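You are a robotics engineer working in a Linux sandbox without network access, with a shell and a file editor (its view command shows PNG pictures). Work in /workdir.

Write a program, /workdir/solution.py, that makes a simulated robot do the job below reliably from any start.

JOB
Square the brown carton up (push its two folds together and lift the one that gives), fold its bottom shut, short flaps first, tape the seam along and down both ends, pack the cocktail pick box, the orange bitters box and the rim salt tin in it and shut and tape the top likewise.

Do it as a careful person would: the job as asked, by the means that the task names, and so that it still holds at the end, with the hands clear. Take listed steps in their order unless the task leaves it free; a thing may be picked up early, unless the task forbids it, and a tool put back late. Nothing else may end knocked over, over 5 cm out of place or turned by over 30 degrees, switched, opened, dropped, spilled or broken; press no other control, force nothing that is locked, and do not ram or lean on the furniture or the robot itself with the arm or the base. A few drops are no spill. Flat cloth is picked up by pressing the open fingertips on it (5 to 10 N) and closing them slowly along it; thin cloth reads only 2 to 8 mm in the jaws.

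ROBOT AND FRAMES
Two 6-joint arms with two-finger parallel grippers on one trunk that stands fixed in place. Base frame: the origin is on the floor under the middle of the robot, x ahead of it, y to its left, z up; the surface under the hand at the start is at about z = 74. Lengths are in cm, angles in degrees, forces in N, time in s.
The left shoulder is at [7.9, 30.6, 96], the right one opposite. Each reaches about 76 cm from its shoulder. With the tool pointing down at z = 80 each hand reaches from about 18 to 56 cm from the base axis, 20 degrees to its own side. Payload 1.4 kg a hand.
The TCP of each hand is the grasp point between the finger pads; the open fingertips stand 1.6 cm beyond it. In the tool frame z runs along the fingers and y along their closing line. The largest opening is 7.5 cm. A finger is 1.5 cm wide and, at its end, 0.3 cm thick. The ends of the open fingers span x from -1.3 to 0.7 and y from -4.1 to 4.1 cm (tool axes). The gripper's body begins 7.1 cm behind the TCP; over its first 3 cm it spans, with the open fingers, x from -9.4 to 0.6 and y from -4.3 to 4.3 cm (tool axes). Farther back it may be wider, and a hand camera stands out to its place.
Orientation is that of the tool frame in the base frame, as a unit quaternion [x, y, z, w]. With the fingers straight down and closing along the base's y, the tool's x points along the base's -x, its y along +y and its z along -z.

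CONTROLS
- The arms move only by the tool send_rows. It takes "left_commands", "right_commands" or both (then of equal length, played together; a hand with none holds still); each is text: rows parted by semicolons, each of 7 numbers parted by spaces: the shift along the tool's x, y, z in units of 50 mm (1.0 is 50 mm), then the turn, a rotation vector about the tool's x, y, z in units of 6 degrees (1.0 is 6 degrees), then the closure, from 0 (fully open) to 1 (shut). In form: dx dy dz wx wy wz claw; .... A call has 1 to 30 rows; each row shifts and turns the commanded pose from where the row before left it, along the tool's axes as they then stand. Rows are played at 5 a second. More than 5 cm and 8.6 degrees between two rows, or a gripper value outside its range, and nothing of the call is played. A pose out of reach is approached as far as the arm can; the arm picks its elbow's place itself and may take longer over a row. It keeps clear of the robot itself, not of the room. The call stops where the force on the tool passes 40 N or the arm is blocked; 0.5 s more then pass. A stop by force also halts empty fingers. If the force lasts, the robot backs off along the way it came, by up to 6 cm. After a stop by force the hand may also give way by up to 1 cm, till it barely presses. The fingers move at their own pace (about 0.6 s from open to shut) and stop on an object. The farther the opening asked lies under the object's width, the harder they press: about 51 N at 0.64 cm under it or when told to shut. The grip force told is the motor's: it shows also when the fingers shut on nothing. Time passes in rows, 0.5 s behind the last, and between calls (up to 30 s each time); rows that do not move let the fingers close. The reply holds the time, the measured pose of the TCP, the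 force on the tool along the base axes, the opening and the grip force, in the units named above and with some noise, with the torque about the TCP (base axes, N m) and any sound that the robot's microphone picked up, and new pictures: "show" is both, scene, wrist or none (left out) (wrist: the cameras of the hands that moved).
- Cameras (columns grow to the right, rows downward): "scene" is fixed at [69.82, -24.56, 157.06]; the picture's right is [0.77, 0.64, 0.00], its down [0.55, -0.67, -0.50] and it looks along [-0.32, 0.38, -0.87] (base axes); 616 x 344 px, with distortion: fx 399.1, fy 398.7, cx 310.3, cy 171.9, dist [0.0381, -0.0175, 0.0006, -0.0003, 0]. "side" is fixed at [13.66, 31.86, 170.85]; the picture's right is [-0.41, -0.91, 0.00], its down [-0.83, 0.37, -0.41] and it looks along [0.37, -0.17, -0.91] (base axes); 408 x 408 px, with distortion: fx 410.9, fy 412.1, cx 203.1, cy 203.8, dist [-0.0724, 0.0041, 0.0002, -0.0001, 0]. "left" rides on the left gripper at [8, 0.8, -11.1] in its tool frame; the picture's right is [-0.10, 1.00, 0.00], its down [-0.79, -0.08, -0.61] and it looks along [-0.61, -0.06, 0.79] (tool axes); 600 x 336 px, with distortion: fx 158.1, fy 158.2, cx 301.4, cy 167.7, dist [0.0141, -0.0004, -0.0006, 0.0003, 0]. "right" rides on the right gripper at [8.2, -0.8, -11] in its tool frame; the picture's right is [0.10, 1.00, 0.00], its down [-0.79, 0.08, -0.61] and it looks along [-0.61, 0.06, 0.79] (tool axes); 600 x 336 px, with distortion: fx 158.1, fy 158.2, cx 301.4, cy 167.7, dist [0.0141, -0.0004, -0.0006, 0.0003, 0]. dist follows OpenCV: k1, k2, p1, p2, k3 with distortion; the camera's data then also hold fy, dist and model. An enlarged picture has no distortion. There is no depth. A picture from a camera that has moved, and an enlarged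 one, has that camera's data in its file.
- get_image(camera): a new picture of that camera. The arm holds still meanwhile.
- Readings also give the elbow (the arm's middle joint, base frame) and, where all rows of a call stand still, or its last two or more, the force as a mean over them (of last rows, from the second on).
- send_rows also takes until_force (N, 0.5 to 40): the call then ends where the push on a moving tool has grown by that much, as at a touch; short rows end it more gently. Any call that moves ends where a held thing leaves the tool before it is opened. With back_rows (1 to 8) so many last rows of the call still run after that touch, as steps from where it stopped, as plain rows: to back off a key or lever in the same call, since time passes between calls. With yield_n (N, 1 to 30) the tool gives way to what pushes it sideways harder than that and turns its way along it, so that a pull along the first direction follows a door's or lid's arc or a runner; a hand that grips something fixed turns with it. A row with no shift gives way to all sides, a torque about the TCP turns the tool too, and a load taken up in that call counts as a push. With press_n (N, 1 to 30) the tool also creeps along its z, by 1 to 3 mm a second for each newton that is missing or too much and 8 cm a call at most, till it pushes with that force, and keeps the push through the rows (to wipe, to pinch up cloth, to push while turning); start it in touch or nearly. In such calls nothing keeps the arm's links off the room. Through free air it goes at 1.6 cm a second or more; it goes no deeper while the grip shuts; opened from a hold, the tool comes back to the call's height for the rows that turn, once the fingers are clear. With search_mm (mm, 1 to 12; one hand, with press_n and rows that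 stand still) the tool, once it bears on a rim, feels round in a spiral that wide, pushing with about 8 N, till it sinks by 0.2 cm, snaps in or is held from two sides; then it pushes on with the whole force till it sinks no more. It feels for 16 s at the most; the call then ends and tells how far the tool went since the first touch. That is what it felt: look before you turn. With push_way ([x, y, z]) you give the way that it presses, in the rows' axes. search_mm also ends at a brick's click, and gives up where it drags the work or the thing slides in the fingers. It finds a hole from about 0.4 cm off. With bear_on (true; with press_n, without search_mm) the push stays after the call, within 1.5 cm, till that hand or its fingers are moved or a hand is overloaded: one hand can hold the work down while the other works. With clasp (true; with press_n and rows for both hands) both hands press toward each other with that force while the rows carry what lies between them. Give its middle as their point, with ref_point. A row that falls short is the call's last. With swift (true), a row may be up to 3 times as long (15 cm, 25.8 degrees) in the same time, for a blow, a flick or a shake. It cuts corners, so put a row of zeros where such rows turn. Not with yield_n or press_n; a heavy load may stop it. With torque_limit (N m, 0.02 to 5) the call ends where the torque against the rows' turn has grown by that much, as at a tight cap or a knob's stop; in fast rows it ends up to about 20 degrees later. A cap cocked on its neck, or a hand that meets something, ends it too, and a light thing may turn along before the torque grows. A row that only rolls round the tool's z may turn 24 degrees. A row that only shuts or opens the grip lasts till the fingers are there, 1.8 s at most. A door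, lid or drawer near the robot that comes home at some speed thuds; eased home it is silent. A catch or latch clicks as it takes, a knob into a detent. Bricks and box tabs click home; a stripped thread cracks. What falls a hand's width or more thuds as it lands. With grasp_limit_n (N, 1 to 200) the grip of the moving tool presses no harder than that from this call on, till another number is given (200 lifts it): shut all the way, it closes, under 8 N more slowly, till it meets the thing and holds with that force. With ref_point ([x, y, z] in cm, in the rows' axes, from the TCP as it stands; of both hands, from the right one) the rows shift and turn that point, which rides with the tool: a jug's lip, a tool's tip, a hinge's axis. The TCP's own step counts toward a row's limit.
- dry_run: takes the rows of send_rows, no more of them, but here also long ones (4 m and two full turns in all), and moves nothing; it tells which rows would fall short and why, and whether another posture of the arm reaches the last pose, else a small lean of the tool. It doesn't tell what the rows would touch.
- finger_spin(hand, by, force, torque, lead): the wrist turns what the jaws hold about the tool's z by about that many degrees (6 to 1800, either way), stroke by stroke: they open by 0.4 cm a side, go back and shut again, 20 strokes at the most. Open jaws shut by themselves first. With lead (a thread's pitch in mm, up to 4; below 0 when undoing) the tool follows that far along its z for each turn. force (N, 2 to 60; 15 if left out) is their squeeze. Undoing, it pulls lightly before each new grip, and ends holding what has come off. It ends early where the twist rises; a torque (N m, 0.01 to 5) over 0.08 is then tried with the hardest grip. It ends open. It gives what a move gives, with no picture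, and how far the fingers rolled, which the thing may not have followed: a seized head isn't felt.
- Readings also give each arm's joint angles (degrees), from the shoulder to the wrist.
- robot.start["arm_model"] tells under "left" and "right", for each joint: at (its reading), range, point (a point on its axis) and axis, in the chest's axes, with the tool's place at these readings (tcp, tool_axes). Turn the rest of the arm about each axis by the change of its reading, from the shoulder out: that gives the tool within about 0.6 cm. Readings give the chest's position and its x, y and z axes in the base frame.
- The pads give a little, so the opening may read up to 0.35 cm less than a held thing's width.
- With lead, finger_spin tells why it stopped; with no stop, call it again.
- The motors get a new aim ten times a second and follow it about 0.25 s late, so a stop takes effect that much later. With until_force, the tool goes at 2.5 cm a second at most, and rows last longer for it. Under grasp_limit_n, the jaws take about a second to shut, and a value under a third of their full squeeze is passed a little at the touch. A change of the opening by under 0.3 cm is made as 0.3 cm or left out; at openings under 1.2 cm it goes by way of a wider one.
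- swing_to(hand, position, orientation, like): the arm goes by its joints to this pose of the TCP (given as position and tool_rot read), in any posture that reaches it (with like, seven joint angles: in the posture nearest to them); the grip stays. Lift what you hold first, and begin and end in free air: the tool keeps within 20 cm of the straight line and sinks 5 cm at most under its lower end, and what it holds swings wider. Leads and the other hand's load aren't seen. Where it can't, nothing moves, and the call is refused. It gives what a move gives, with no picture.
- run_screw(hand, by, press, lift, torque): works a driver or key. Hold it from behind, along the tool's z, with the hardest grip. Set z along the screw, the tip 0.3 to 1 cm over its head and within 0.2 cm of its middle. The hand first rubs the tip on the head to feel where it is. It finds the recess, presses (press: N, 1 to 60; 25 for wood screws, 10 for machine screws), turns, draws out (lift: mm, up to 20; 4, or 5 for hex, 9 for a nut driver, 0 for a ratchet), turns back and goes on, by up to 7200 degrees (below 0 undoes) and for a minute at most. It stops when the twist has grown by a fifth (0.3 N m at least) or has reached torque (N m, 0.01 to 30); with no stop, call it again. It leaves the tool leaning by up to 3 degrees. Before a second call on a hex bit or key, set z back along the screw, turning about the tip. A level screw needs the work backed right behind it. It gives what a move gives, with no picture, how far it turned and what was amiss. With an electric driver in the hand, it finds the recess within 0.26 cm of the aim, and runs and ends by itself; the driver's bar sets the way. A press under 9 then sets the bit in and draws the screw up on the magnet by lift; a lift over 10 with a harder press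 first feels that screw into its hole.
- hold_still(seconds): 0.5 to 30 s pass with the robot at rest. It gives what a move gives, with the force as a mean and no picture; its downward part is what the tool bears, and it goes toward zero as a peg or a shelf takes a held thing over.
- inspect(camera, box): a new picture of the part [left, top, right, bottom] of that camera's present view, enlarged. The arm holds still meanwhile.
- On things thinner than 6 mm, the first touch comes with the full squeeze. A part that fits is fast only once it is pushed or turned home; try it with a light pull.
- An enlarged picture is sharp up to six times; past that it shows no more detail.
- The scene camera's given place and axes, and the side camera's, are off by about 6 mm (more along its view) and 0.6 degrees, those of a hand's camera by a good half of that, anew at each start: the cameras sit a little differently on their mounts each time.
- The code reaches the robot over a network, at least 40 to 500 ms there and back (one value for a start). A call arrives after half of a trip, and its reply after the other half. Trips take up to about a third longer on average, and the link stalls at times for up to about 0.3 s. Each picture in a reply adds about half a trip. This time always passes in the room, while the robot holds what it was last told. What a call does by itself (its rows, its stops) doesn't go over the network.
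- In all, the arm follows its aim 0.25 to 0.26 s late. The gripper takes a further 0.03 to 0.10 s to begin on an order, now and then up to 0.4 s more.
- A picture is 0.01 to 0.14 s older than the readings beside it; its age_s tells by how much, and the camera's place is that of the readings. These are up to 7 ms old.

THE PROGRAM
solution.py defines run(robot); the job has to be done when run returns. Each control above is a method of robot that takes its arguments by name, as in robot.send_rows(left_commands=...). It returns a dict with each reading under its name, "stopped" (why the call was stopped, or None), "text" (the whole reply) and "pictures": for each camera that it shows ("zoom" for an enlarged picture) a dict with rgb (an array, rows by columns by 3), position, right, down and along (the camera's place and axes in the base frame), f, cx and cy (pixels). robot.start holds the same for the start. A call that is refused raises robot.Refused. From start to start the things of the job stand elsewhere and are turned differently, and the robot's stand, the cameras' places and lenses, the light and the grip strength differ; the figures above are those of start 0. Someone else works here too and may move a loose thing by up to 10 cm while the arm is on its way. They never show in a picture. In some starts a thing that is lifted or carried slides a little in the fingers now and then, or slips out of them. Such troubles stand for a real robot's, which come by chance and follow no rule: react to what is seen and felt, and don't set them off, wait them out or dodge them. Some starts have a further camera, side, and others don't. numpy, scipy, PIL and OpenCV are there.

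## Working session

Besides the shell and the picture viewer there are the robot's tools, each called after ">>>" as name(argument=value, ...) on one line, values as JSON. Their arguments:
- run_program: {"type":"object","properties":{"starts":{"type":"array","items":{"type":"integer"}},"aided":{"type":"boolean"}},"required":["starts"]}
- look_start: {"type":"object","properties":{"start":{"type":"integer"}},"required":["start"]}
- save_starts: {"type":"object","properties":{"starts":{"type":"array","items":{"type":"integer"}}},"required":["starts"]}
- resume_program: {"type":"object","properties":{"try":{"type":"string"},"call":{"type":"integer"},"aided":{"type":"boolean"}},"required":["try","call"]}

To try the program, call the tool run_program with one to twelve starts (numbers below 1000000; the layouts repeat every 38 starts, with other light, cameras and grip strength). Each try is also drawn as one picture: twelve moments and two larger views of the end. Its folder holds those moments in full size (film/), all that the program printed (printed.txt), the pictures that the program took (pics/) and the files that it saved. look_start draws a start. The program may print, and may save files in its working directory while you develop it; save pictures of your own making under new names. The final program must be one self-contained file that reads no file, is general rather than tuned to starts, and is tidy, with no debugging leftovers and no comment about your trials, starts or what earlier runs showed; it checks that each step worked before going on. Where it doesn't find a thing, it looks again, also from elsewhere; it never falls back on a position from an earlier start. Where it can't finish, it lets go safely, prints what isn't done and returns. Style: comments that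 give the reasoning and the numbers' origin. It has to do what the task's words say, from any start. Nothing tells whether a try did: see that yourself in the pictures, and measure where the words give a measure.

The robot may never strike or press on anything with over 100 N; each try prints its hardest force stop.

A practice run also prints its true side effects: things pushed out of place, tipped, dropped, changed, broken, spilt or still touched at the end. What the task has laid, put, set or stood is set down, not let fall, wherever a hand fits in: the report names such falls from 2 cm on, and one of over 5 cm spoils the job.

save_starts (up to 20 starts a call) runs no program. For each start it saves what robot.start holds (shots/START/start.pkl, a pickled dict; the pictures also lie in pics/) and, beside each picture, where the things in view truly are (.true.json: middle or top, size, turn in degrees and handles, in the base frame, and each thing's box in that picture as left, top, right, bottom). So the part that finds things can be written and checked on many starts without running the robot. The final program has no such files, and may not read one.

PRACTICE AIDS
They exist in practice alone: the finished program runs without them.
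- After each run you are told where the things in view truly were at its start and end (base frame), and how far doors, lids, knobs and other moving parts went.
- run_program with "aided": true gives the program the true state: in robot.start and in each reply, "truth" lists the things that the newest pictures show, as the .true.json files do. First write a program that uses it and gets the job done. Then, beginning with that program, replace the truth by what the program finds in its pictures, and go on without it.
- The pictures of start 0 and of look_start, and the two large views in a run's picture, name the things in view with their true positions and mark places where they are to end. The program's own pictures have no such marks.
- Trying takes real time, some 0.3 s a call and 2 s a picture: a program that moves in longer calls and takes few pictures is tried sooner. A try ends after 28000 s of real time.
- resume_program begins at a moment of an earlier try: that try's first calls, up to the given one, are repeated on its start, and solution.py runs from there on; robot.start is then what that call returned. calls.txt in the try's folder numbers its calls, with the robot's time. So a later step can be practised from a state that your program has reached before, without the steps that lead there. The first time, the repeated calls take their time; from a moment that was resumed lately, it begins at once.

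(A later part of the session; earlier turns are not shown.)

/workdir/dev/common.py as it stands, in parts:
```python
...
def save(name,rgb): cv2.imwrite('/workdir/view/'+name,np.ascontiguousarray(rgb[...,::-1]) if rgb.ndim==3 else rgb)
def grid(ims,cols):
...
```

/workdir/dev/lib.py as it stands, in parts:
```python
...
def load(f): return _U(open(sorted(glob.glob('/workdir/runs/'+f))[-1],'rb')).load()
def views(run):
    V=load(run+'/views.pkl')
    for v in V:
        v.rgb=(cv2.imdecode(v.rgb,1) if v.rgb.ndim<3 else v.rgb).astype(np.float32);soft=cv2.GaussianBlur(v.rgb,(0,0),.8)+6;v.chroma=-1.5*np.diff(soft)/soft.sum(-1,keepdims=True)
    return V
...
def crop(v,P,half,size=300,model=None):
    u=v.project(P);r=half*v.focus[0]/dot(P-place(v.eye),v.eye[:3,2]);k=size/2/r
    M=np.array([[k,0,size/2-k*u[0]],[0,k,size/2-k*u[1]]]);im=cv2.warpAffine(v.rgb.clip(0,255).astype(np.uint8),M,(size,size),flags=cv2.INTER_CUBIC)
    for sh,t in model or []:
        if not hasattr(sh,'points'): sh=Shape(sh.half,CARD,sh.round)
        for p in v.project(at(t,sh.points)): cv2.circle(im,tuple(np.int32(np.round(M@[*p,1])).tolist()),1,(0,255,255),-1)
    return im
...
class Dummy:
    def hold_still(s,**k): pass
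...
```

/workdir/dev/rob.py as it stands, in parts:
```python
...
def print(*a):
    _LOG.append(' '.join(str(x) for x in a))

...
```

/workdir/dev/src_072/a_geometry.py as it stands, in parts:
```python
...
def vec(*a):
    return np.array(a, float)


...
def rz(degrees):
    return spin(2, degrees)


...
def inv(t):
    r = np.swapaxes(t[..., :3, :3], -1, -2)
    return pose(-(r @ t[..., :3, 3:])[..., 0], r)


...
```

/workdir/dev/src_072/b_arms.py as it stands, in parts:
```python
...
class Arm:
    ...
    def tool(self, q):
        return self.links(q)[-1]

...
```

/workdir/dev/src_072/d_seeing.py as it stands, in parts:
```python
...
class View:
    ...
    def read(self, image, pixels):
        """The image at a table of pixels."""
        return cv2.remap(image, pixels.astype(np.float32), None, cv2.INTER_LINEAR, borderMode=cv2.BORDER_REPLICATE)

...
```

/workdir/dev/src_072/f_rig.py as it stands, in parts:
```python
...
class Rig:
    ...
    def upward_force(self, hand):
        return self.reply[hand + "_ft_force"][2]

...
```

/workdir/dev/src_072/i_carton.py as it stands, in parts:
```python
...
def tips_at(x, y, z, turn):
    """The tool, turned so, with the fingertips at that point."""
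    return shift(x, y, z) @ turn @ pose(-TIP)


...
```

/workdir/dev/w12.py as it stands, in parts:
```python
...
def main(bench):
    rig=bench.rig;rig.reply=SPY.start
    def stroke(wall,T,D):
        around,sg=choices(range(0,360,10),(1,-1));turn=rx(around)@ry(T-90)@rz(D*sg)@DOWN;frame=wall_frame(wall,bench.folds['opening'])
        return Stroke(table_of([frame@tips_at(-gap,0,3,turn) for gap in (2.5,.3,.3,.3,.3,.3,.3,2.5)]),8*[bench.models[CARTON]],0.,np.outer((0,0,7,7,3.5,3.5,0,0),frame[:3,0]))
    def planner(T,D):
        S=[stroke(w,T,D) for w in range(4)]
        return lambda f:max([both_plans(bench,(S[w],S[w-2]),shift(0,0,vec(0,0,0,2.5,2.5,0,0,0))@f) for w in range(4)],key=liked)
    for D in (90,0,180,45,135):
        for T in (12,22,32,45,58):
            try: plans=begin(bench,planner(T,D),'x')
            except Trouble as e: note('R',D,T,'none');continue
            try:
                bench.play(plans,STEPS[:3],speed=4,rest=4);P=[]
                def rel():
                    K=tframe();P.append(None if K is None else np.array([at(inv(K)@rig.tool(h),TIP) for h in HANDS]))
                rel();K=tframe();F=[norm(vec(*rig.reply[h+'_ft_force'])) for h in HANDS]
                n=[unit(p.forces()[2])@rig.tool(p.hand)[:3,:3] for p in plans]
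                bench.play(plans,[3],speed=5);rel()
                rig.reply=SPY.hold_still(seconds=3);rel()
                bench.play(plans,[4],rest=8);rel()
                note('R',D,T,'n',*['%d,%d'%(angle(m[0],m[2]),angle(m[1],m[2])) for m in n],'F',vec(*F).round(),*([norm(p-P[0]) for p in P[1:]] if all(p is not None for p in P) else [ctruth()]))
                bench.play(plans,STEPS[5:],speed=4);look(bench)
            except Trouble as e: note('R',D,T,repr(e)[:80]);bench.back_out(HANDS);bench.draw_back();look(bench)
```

```bash
cd /workdir/dev; ./X 072_start19 81 87; ./X 072_start20 78 81; python3 - <<'EOF'
s=open('w12.py').read()
s=s.replace("tips_at(-gap,0,3,turn)","tips_at(-gap,0,2,turn)").replace("(0,0,7,7,3.5,3.5,0,0)","(0,0,14,14,14,14,0,0)").replace("vec(0,0,0,2.5,2.5,0,0,0)","vec(0,0,0,-1,-2.5,0,0,0)")
s=s.replace("""    for D in (90,0,180,45,135):
        for T in (12,22,32,45,58):""","""    for D,T in ((135,15),(180,45),(90,40),(90,56),(90,68),(60,48),(120,48),(120,66)):
        if 1:""")
s=s.replace("rel()\n                rig.reply=SPY.hold_still(seconds=3);rel()","rel();F+=[rig.upward_force(h) for h in HANDS]").replace("rest=8);rel()","rest=4);rel();F+=[rig.upward_force(h) for h in HANDS]")
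open('w12.py','w').write(s)
EOF
./B w12.py 072_start21 s3
```

```text
81 l [ 0.2 15.   0.4] r [ 0.3 13.9  0.4] D 33.83 z 74.8 80.8 raised 90 W28 F-5,10,0 F7,-10,2
82 l [ 0.1 15.1  0.4] r [ 0.2 14.1  0.3] D 33.41 z 74.7 82.8 raised 90 W37 F-1,4,0 F7,-4,0
83 l [ 1.7  2.3 -0.6] r [ 2.   2.6 -1.3] D 14.95 z 86.5 89.7 raised 90 W30 F0,2,0 F0,0,0
84 l [ 2.  -3.2  0.6] r [ 2.1  1.9 -0.6] D 9.19 z 91.0 90.7 raised 90 W24 F0,0,0 F-1,-2,0
85 l [  3.2 -10.1   2.2] r [ 1.  12.  -0.1] D 9.89 z 91.3 90.0 raised 90 W28 F0,1,0 F0,-1,0
86 l [  3.5 -11.8   2.8] r [ 0.9 14.2 -0.3] D 9.91 z 91.0 89.7 raised 90 W28 F0,0,1 F0,0,2
87 l [  3.4 -12.1 -11.7] r [ 0.8 15.8 13.7] D 9.89 z 92.6 91.3 raised 90 W15 F0,0,-1 F1,0,-1
78 l [ 1.3 12.2 -2.5] r [0.5 9.9 7.6] D 28.63 z 77.3 82.0 raised 90 W2 F0,0,-1 F1,0,-1
79 l [ 0.7 14.2 -1.2] r [0.4 9.7 9.8] D 31.07 z 75.9 84.2 raised 90 W2 F-1,0,0 F0,-1,-1
80 l [ 0.6 13.1 -7.8] r [ 0.2 -2.4 16.1] D 18.64 z 82.5 90.5 raised 90 W2 F0,0,-1 F0,0,0
81 l [  0.7   7.  -16.1] r [-0.1 -4.3 17.7] D 9.12 z 90.9 92.1 raised 90 W2 F1,0,0 F0,0,0
/workdir/runs/072_start21/cp_s3_159.pkl
```

>>> resume_program(try="072_start21", call=159, aided=true)

```text
start 21: the program ran to its end; ended at 507 s after 76 calls; force stops 1, the hardest at 44 N; side effects: none; picture: runs/074_start21/film.png
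truly, at the start (base frame, cm): brown carton middle [34.8, 12.3, 74.2], turned -90.0 degrees; cocktail pick box middle [43.9, 40.0, 76.0], turned -80.0 degrees; brown carton inside top [30.3, 12.3, 81.8], turned -90.0 degrees; orange bitters box middle [52.8, 41.5, 76.9], turned -80.0 degrees; rim salt tin middle [34.7, 38.4, 76.8], turned -80.0 degrees; brown carton back bottom flap middle [25.9, -2.7, 75.1], turned to 0.0 degrees (shut 90.0, open 0.0); brown carton back wall middle [34.8, -2.7, 75.1], turned to 178.0 degrees (shut 90.0, open 0.0); brown carton front bottom flap middle [25.9, 12.3, 74.2], turned to 0.0 degrees (shut 90.0, open 0.0); brown carton left bottom flap middle [26.3, 15.3, 74.8], turned to 0.0 degrees (shut 90.0, open 0.0); brown carton left wall middle [34.8, 15.3, 74.8], turned to 2.0 degrees (shut 90.0, open 0.0); brown carton back top flap middle [43.7, -2.7, 75.1], turned to 0.0 degrees (shut 90.0, open 0.0); brown carton front top flap middle [43.7, 12.3, 74.2], turned to 0.0 degrees (shut 90.0, open 0.0); brown carton left top flap middle [43.3, 15.3, 74.8], turned to 0.0 degrees (shut 90.0, open 0.0); red tape gun middle [37.3, -28.9, 77.8], turned 0.0 degrees; tape gun board middle [37.8, -29.2, 74.4], turned -90.0 degrees; gift board middle [43.4, 39.9, 74.4], turned -80.0 degrees
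truly, at the end (base frame, cm): brown carton middle [21.1, 10.3, 86.6], turned -112.0 degrees; cocktail pick box middle [43.9, 40.0, 76.0], turned -80.0 degrees; brown carton inside top [28.3, 7.5, 91.1], turned -112.0 degrees; orange bitters box middle [52.8, 41.5, 76.9], turned -80.0 degrees; rim salt tin middle [34.7, 38.4, 76.8], turned -80.0 degrees; brown carton front bottom flap middle [23.9, 9.2, 94.1], turned to 52.2 degrees (shut 90.0, open 0.0); brown carton left bottom flap middle [30.5, 13.6, 91.2], turned to 92.1 degrees (shut 90.0, open 0.0); brown carton back bottom flap middle [32.3, 5.2, 94.0], turned to 52.3 degrees (shut 90.0, open 0.0); brown carton right bottom flap middle [25.8, 0.7, 91.2], turned to 91.8 degrees (shut 90.0, open 0.0); brown carton right wall middle [24.2, -2.8, 86.6], turned to 87.4 degrees (shut 90.0, open 0.0); brown carton left wall middle [32.1, 17.1, 86.6], turned to 87.4 degrees (shut 90.0, open 0.0); brown carton back wall middle [35.2, 4.1, 86.6], turned to 92.6 degrees (shut 90.0, open 0.0); brown carton front top flap middle [21.1, 10.3, 77.8], turned to 0.1 degrees (shut 90.0, open 0.0); brown carton right top flap middle [24.2, -2.8, 78.2], turned to -0.0 degrees (shut 90.0, open 0.0); brown carton left top flap middle [32.1, 17.1, 78.2], turned to 0.0 degrees (shut 90.0, open 0.0); brown carton back top flap middle [35.1, 4.1, 77.8], turned to 0.7 degrees (shut 90.0, open 0.0)
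truly, parts that move: brown carton back bottom flap turns from 90 (shut) to 0 (open) degrees: 0 at the start, 0 to 52.8 on the way, 52.3 at the end; brown carton back wall turns from 90 (shut) to 0 (open) degrees: 178 at the start, 92.5 to 178 on the way, 92.6 at the end; brown carton front bottom flap turns from 90 (shut) to 0 (open) degrees: 0 at the start, 0 to 52.7 on the way, 52.2 at the end; brown carton left bottom flap turns from 90 (shut) to 0 (open) degrees: 0 at the start, 0 to 92.5 on the way, 92.1 at the end; brown carton left wall turns from 90 (shut) to 0 (open) degrees: 2 at the start, 2 to 87.5 on the way, 87.4 at the end; brown carton back top flap turns from 90 (shut) to 0 (open) degrees: 0 at the start, 0 to 10.2 on the way, 0.7 at the end; brown carton front top flap turns from 90 (shut) to 0 (open) degrees: 0 at the start, -5.9 to 2 on the way, 0.1 at the end; brown carton left top flap turns from 90 (shut) to 0 (open) degrees: 0 at the start, 0 to 0 on the way, 0 at the end
```

```bash
cd /workdir/dev; grep " R \|FAIL" ../runs/074*/log.txt
```

```text
159 R 135 15 none
159 R 180 45 none
169 R 90 40 n 0,-39 1,-39 F [14. 16.  4.  6.  2.  5.] [0.6 0.7] [2.2 2.3]
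184 R 90 56 n 0,-54 0,55 F [16. 19. 10. 18. 11. 10.] [0.2 0.2] [1.7 1.4]
189 R 90 68 none
198 R 60 48 n -28,-42 -28,-43 F [15. 16.  8.  8.  7.  9.] [0.5 0.4] [1.9 1.9]
213 R 120 48 n 28,-43 28,43 F [19. 17.  7. 10.  8. 11.] [0.5 0.6] [2. 2.]
227 R 120 66 Blocked('stopped in row 4 (left hand): the force on the tool passed its limit at
```

```bash
cd /workdir/dev; for s in 0 8 13 21 23 24; do n=$(grep -m1 "felt right" ../runs/072_start$s/log.txt | cut -d' ' -f1); echo s$s; ./X 072_start$s $((n+2)) $((n+3)); done; python3 - <<'EOF'
from lib import *
for s in (0,8,13,19,20,21,23,24):
    d='/workdir/runs/072_start%d'%s;calls,_=pickle.load(open(d+'/calls.pkl','rb'));b=load('072_start%d/end.pkl'%s);R={n:r for n,k,r in calls}
    for l in open(d+'/log.txt'):
        if 'felt right' in l:
            n=int(l.split()[0]);b.rig.reply=R[n];T={t['name']:t for t in R[n]['truth']};K=rz(T['brown carton']['yaw']+90)
            print(s,*['%s z%s x%s'%(h[0],(inv(K)@b.rig.tool(h))[:3,2],(inv(K)@b.rig.tool(h))[:3,0]) for h in HANDS])
EOF
```

```text
s0
80 l [ 1.  14.1  0.9] r [ 1.  15.5  0.2] D 33.75 z 74.8 83.2 raised 90 W35 F1,6,-2 F-1,-6,0
81 l [ 1.  15.   1.3] r [ 1.1 15.4 -0.3] D 18.05 z 83.9 89.8 raised 89 W122 F0,2,-3 F0,-2,0
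s8
83 l [ 0.3 15.   0.3] D 33.82 z 74.7 82.7 raised 90 W33 F0,5,-3 F4,-6,1
84 l [ 0.5 15.2  0. ] D 16.48 z 85.5 89.6 raised 90 W129 F0,2,-2 F2,-1,0
s13
81 l [ 0.  14.9  0.9] r [ 0.4 14.9  0.5] D 33.89 z 74.4 83.0 raised 90 W35 F1,5,-2 F0,-6,0
82 l [ 0.1 15.4  0.6] r [ 0.3 15.3  0.5] D 20.46 z 80.4 89.6 raised 90 W113 F0,2,-2 F0,0,0
s21
78 l [-0.1 14.8  0.4] r [-0.1 14.7  0.4] D 33.84 z 74.6 83.0 raised 90 W36 F0,7,-1 F0,-8,0
79 l [ 0.4 15.   0.1] r [-0.1 15.4  0.6] D 19.60 z 81.8 89.6 raised 90 W116 F0,1,-2 F0,0,1
s23
80 l [ 0.4 14.7  0.6] r [ 0.6 14.7  0.8] D 33.70 z 74.5 82.9 raised 90 W34 F-1,5,0 F0,-5,0
81 l [ 0.5 15.2  0.3] r [ 0.7 15.3  0.5] D 20.00 z 80.5 89.5 raised 90 W115 F0,0,-4 F0,-2,1
s24
82 l [ 0.9 15.1  0.3] r [ 0.6 14.4  0.8] D 33.77 z 74.7 82.6 raised 90 W33 F-2,5,-1 F0,-5,1
83 l [ 0.8 15.   0. ] r [ 0.7 15.4  0.9] D 15.64 z 86.2 89.7 raised 90 W131 F-1,1,-2 F-3,-3,-1
0 l z[ 0.16 -0.62 -0.77] x[-0.99 -0.13 -0.09] r z[ 0.18  0.42 -0.89] x[-0.84  0.53  0.08]
8 l z[ 0.15 -0.62 -0.77] x[-0.99 -0.12 -0.09] r z[ 0.04  0.3  -0.95] x[-0.43  0.87  0.25]
13 l z[ 0.16 -0.62 -0.77] x[-0.99 -0.13 -0.1 ] r z[ 0.42  0.41 -0.81] x[-0.9   0.33 -0.3 ]
19 l z[ 0.16 -0.62 -0.77] x[-0.99 -0.14 -0.1 ] r z[ 0.42  0.43 -0.8 ] x[-0.9   0.32 -0.29]
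20 l z[ 0.11 -0.46 -0.88] x[-0.97 -0.25  0.01] r z[ 0.19  0.41 -0.89] x[-0.84  0.54  0.06]
20 l z[ 0.15 -0.62 -0.77] x[-0.99 -0.13 -0.09] r z[ 0.61  0.42 -0.67] x[-0.8   0.33 -0.51]
21 l z[ 0.16 -0.62 -0.77] x[-0.99 -0.13 -0.1 ] r z[ 0.53  0.62 -0.58] x[-0.8   0.13 -0.58]
23 l z[ 0.49 -0.52 -0.7 ] x[-0.87 -0.36 -0.34] r z[ 0.65  0.41 -0.64] x[-0.76  0.29 -0.58]
24 l z[ 0.15 -0.62 -0.77] x[-0.99 -0.13 -0.09] r z[ 0.12  0.46 -0.88] x[-0.97  0.26  0.  ]
```

```bash
cd /workdir/dev; ./G 072_start13 400 | awk '$1+0>=100 && $1+0<=137' | cut -c1-200; ./Y 072_start13 124 130 | cut -c1-170; ./G 072_start8 400 | awk '$1+0>=104 && $1+0<=175' | cut -c1-170
```

```text
102 look [ 0. 3. -0.5 -0.5 -0.5 1.1 0. 1.5 1.8 7.9 3.6 1. 7.8] [7.1 3.5] 97.67 [] 0.3 |C 38.1 0.1 86.6 y -158.0 t 90 W 98 b - 0 1 1 t - 0 1 -1
102 == s2 fold its bottom shut 474s cpu 27
102 fold it 0.71 
109 look [8.6] [0. 0.] 97.82 [] 0.2 |C 38.1 0.1 86.6 y -158.0 t 90 W 98 b 0 0 1 1 t 0 0 1 -1
112 |C 34.9 -0.3 86.9 y -149.0 t 90 W 90 b 0 156 -2 1 t 0 0 1 0
117 look [8.5 8. 8. 8.5 8. 8. ] [-1.4 1.1] 87.25 [97.8] 0.2 |C 36.9 1.2 86.6 y -149.0 t 90 W 87 b 0 96 -1 1 t 0 0 1 0
117 fold it 0.58 
125 look [7.8] [-0.1 -0. ] 87.52 [] 0.2 |C 36.9 1.2 86.6 y -149.0 t 90 W 87 b 0 96 -1 1 t 0 0 1 0
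128 BLOCKED stopped in row 7 (right hand): the held thing left the tool; the commanded pose is now the measured one |C 39.0 2.7 86.6 y -151.0 t 90 W 87 b 154 93 -1 1 t 0 0 1 0
136 look [1.3 0.9 0.9 2. 1.8 1.6 1. 1.6 0.9 0.3 0.8 1.6 1.5 1.2 0.6 2. 1.7 1.7] [ 4.3 -0.3] 73.32 [94.1] 14.6 |C 39.2 0.3 84.8 y -50.0 t 87 W 87 b 83 92 -1 1 t 0 - 1 0
136 MISHAP Trouble('the carton does not look as it should') look:1336 < fold_down:1910 < <genexpr>:1918 < fold_pair:1918 < fold_shut:1925
126 mid [40.5 -5.6 86.6] up [0. 0. 1.] [ -4.5 -11.2   2.6] [-4.4 10.  10. ] w [28.5 -7.5 89.2] [46.8  3.2 96.6] F-2,-1,0 F0,0,2
127 mid [40.9 -5.3 86.6] up [0. 0. 1.] [ -4.2 -11.9   2.7] [-4.2  8.9  2.8] w [28.5 -7.6 89.3] [46.5  2.8 89.4] F0,0,0 F-4,-2,1
128 mid [42.5 -4.2 86.6] up [0. 0. 1.] [ -3.8 -13.9   2.7] [-4.4 10.3  2.5] w [28.5 -7.7 89.3] [49.4  4.5 89.1] F0,0,0 F0,0,4
129 mid [42.7 -4.3 89.5] up [0.  0.4 0.9] [ -9.1 -14.1  11.1] [-4.6  9.9  3.2] w [23.2 -4.5 94.3] [47.5  3.6 96.2] F0,0,0 F0,0,0
130 mid [42.6 -4.3 89.5] up [0.  0.4 0.9] [-24.4  -3.8  16.6] [-4.6 10.   3.2] w [ 22.3  12.6 103.2] [47.5  3.6 96.2] F0,0,0 F-1,-1,-1
105 look [ 0. 0. -0.5 -0.5 -0.5 1.3 1.1 0. 0. 7.3 7.3 0. 1.2] [-12.4 1.8] 81.82 [] 0.6 |C 35.3 4.8 86.6 y -13.0 t 90 W 98 b 0 0 1 - t 0 0 2 0
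105 == s2 fold its bottom shut 466s cpu 27
105 fold it 0.67 
113 look [7.3] [ 0. -0.1] 82.49 [] 0.6 |C 35.3 4.8 86.6 y -13.0 t 90 W 98 b 0 0 1 -1 t 0 0 2 0
116 |C 33.0 4.1 87.1 y -21.0 t 91 W 89 b 0 0 1 0 t 156 0 1 -2
121 look [8. 7.3 7.5 8. 7.6 7.5] [-1.1 -1.5] 92.00 [84.9] 0.7 |C 34.1 3.4 86.6 y -21.0 t 90 W 88 b 0 0 1 0 t 94 0 1 -1
121 fold it 0.56 
130 look [6.9] [-0. -0.] 91.73 [] 0.6 |C 34.1 3.4 86.6 y -21.0 t 90 W 88 b 0 0 1 0 t 94 0 1 -1
133 |C 35.6 3.3 86.7 y -19.0 t 90 W 88 b 0 0 1 0 t 93 156 1 -1
138 look [8. 7.2 7.2 8. 7.2 7.3] [ 1.1 -0.2] 92.36 [87.5] 0.7 |C 35.0 3.1 86.6 y -21.0 t 90 W 87 b 0 0 1 0 t 93 93 1 -1
138 fold it 1.00 
146 look [7.7] [ 0.1 -0.1] 92.88 [] 0.6 |C 35.0 3.1 86.6 y -21.0 t 90 W 87 b 0 0 1 0 t 93 93 1 -1
148 |C 34.3 3.1 86.6 y -18.0 t 90 W 87 b 0 0 1 4 t 93 93 90 -1
153 look [8.6 8. 8.1 8.6 8. 8.1] [-0.4 -0.1] 92.95 [53.6] 0.6 |C 34.3 3.1 86.6 y -18.0 t 90 W 87 b 0 0 1 2 t 93 93 53 -1
153 fold it 1.00 
160 look [7.6] [ 0. -0.] 92.37 [] 0.6 |C 34.3 3.1 86.6 y -18.0 t 90 W 87 b 0 0 1 2 t 93 93 53 -1
162 |C 34.6 4.0 86.6 y -13.0 t 90 W 87 b 0 0 3 -1 t 93 93 53 37
167 look [ 1.7 1.1 1.2 1.9 0. 0. 1.2 0.9 -0.5 1.1 0.9 1.2 -0.5 0.5 0.7 2. 1.5 1.8] [1.9 0.6] 93.54 [41.5] 4.1 |C 34.9 3.5 86.1 y -11.0 t 72 W 87 b 0 0 0 -1 t 93 93 52 19
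167 MISHAP Trouble('the carton does not look as it should') look:1336 < fold_down:1910 < <genexpr>:1918 < fold_pair:1918 < fold_shut:1926
173 look [5.7] [ 0.2 -2.6] 92.33 [] 0.6 |C 34.5 0.6 86.6 y -18.0 t 90 W 87 b 0 0 0 -1 t 93 93 52 19
173 == s3 tape the bottom 753s cpu 43
173 fetch tape gun -1 1 (([0., 0., 0.]), (45.00))
173 take tape gun 1.00 right
```

```bash
cd /workdir/dev; ./Y 072_start8 146 150 | cut -c1-170; ./Y 072_start8 155 164 | cut -c1-170; python3 - <<'EOF'
from lib import *
for s,n in ((8,147),(8,161),(8,162)):
    d='/workdir/runs/072_start%d'%s;calls,_=pickle.load(open(d+'/calls.pkl','rb'));b=load('072_start%d/end.pkl'%s);R={n:r for n,k,r in calls}
    b.rig.reply=R[n];print(n,*['%s z%s x%s'%(h[0],b.rig.tool(h)[:3,2],b.rig.tool(h)[:3,0]) for h in HANDS],[R[n][h+'_ft_force'] for h in HANDS])
V=[v for v in views('072_start8') if 157<=v.call<=167 and v.camera in('scene','side')]
save(grid([crop(v,vec(40,-5,88),24,400) for v in V],4),'/workdir/view/p.png')
EOF
./G 072_start24 400 | awk '$1+0>=159 && $1+0<=200' | cut -c1-200; grep -n "def save\|def grid" -A3 common.py
```

```text
147 mid [32.2 -4.3 86.6] up [-0.  0. -1.] [-3.3  0.3 -5.2] [ 8.2  0.3 -2.9] w [32.9 -1.1 91.8] [ 29.4 -12.   89.5] F1,2,18 F0,0,1
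148 mid [32.2 -4.3 86.6] up [-0.  0. -1.] [-3.3  0.3 -5.2] [ 8.2  0.3 -2.9] w [32.9 -1.1 91.8] [ 29.4 -12.   89.5] F0,1,18 F-2,-1,0
149 mid [32.2 -4.2 86.6] up [-0.  0. -1.] [-4.7  0.1 -9.9] [10.   0.2 -3. ] w [33.6  0.3 96.5] [ 28.9 -13.7  89.6] F1,-1,0 F0,0,1
155 mid [32.2 -4.2 86.6] up [-0.  0. -1.] [-10.3   0.9  -2.8] [ 13.2  -1.8 -11.8] w [34.6  5.8 89.4] [ 29.8 -17.4  98.4] F1,0,-2 F2,1,1
156 mid [32.2 -4.2 86.6] up [-0.  0. -1.] [-10.3   0.9  -2.8] [ 11.1   0.1 -11.7] w [34.6  5.8 89.4] [ 28.6 -14.8  98.3] F1,-1,0 F0,0,0
161 mid [33.1 -3.6 86.6] up [-0.  0. -1.] [-8.   0.6 -2.4] [ 8.   2.6 -4.8] w [34.4  4.3 89. ] [ 28.8 -10.8  91.4] F1,8,2 F0,-9,20
162 mid [33.1 -3.6 86.6] up [-0.  0. -1.] [-8.   0.6 -2.4] [ 8.   2.6 -4.8] w [34.4  4.3 89. ] [ 28.8 -10.8  91.4] F3,8,0 F0,-9,20
163 mid [33.8 -3.8 88.4] up [ 0.3  0.  -1. ] [-8.6  1.1 -3.9] [ 7.9  2.1 -6. ] w [34.5  5.6 89.5] [30.6 -9.  96.5] F2,-1,-1 F0,0,0
147 l z[ 0.08 -0.34 -0.94] x[-0.15  0.93 -0.34] r z[-0.12  0.75 -0.65] x[-0.11  0.64  0.76] [[1.0, 2.2, 18.4], [-0.8, -0.7, 1.7]]
161 l z[ 0.22 -0.9  -0.37] x[-0.88 -0.02 -0.48] r z[-0.15  0.2  -0.97] x[ 0.15 -0.96 -0.22] [[1.1, 8.1, 2.1], [-0.2, -9.8, 20.6]]
162 l z[ 0.22 -0.9  -0.37] x[-0.88 -0.02 -0.48] r z[-0.15  0.2  -0.97] x[ 0.15 -0.96 -0.22] [[3.1, 8.3, 0.7], [0.0, -9.3, 20.9]]
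159 look [6.9 5.4 5.5 6.9 5.3 5.5] [-0.2 0.3] 88.90 [53.4] 0.6 |C 33.1 6.1 86.6 y -136.0 t 90 W 88 b 92 95 53 53 t 0 -1 2 1
159 == s3 tape the bottom 810s cpu 38
159 fetch tape gun -1 0.97 (([0., 0., 0.]), (-45.0))
159 take tape gun 1.00 right
165 locate tape gun 0.88 1 0.7
169 MISHAP Blocked('stopped in row 8 (right hand): the held thing left the tool; the commanded pose is now the measured one') play:813 < move:797 < take:2027 < transfer:2079 < within_reach:2108 < tape
177 locate tape gun 0.69 1 
181 look [7.6] [ 0. -0.] 88.78 [] 0.6 |C 33.1 6.1 86.6 y -136.0 t 90 W 88 b 92 95 53 53 t 0 -1 2 1
181 fetch tape gun -1 1 (([0. , 0. , 0.9]), (-59.99))
181 take tape gun 1.00 right
187 locate tape gun 0.68 3 1.0
187 take tape gun 1.00 right
192 locate tape gun 0.74 1 0.9
8:def save(name,rgb): cv2.imwrite('/workdir/view/'+name,np.ascontiguousarray(rgb[...,::-1]) if rgb.ndim==3 else rgb)
9:def grid(ims,cols):
10-    if not len(ims): raise SystemExit("no pics")
11-    h=max(i.shape[0] for i in ims);w=max(i.shape[1] for i in ims)
12-    rows=(len(ims)+cols-1)//colsTraceback (most recent call last):
  File "<stdin>", line 5, in <module>
  File "/workdir/dev/lib.py", line 29, in views
    V=load(run+'/views.pkl')
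  File "/workdir/dev/lib.py", line 27, in load
    def load(f): return _U(open(sorted(glob.glob('/workdir/runs/'+f))[-1],'rb')).load()
                                ~~~~~~~~~~~~~~~~~~~~~~~~~~~~~~~~~~~~~^^^^
IndexError: list index out of range
```

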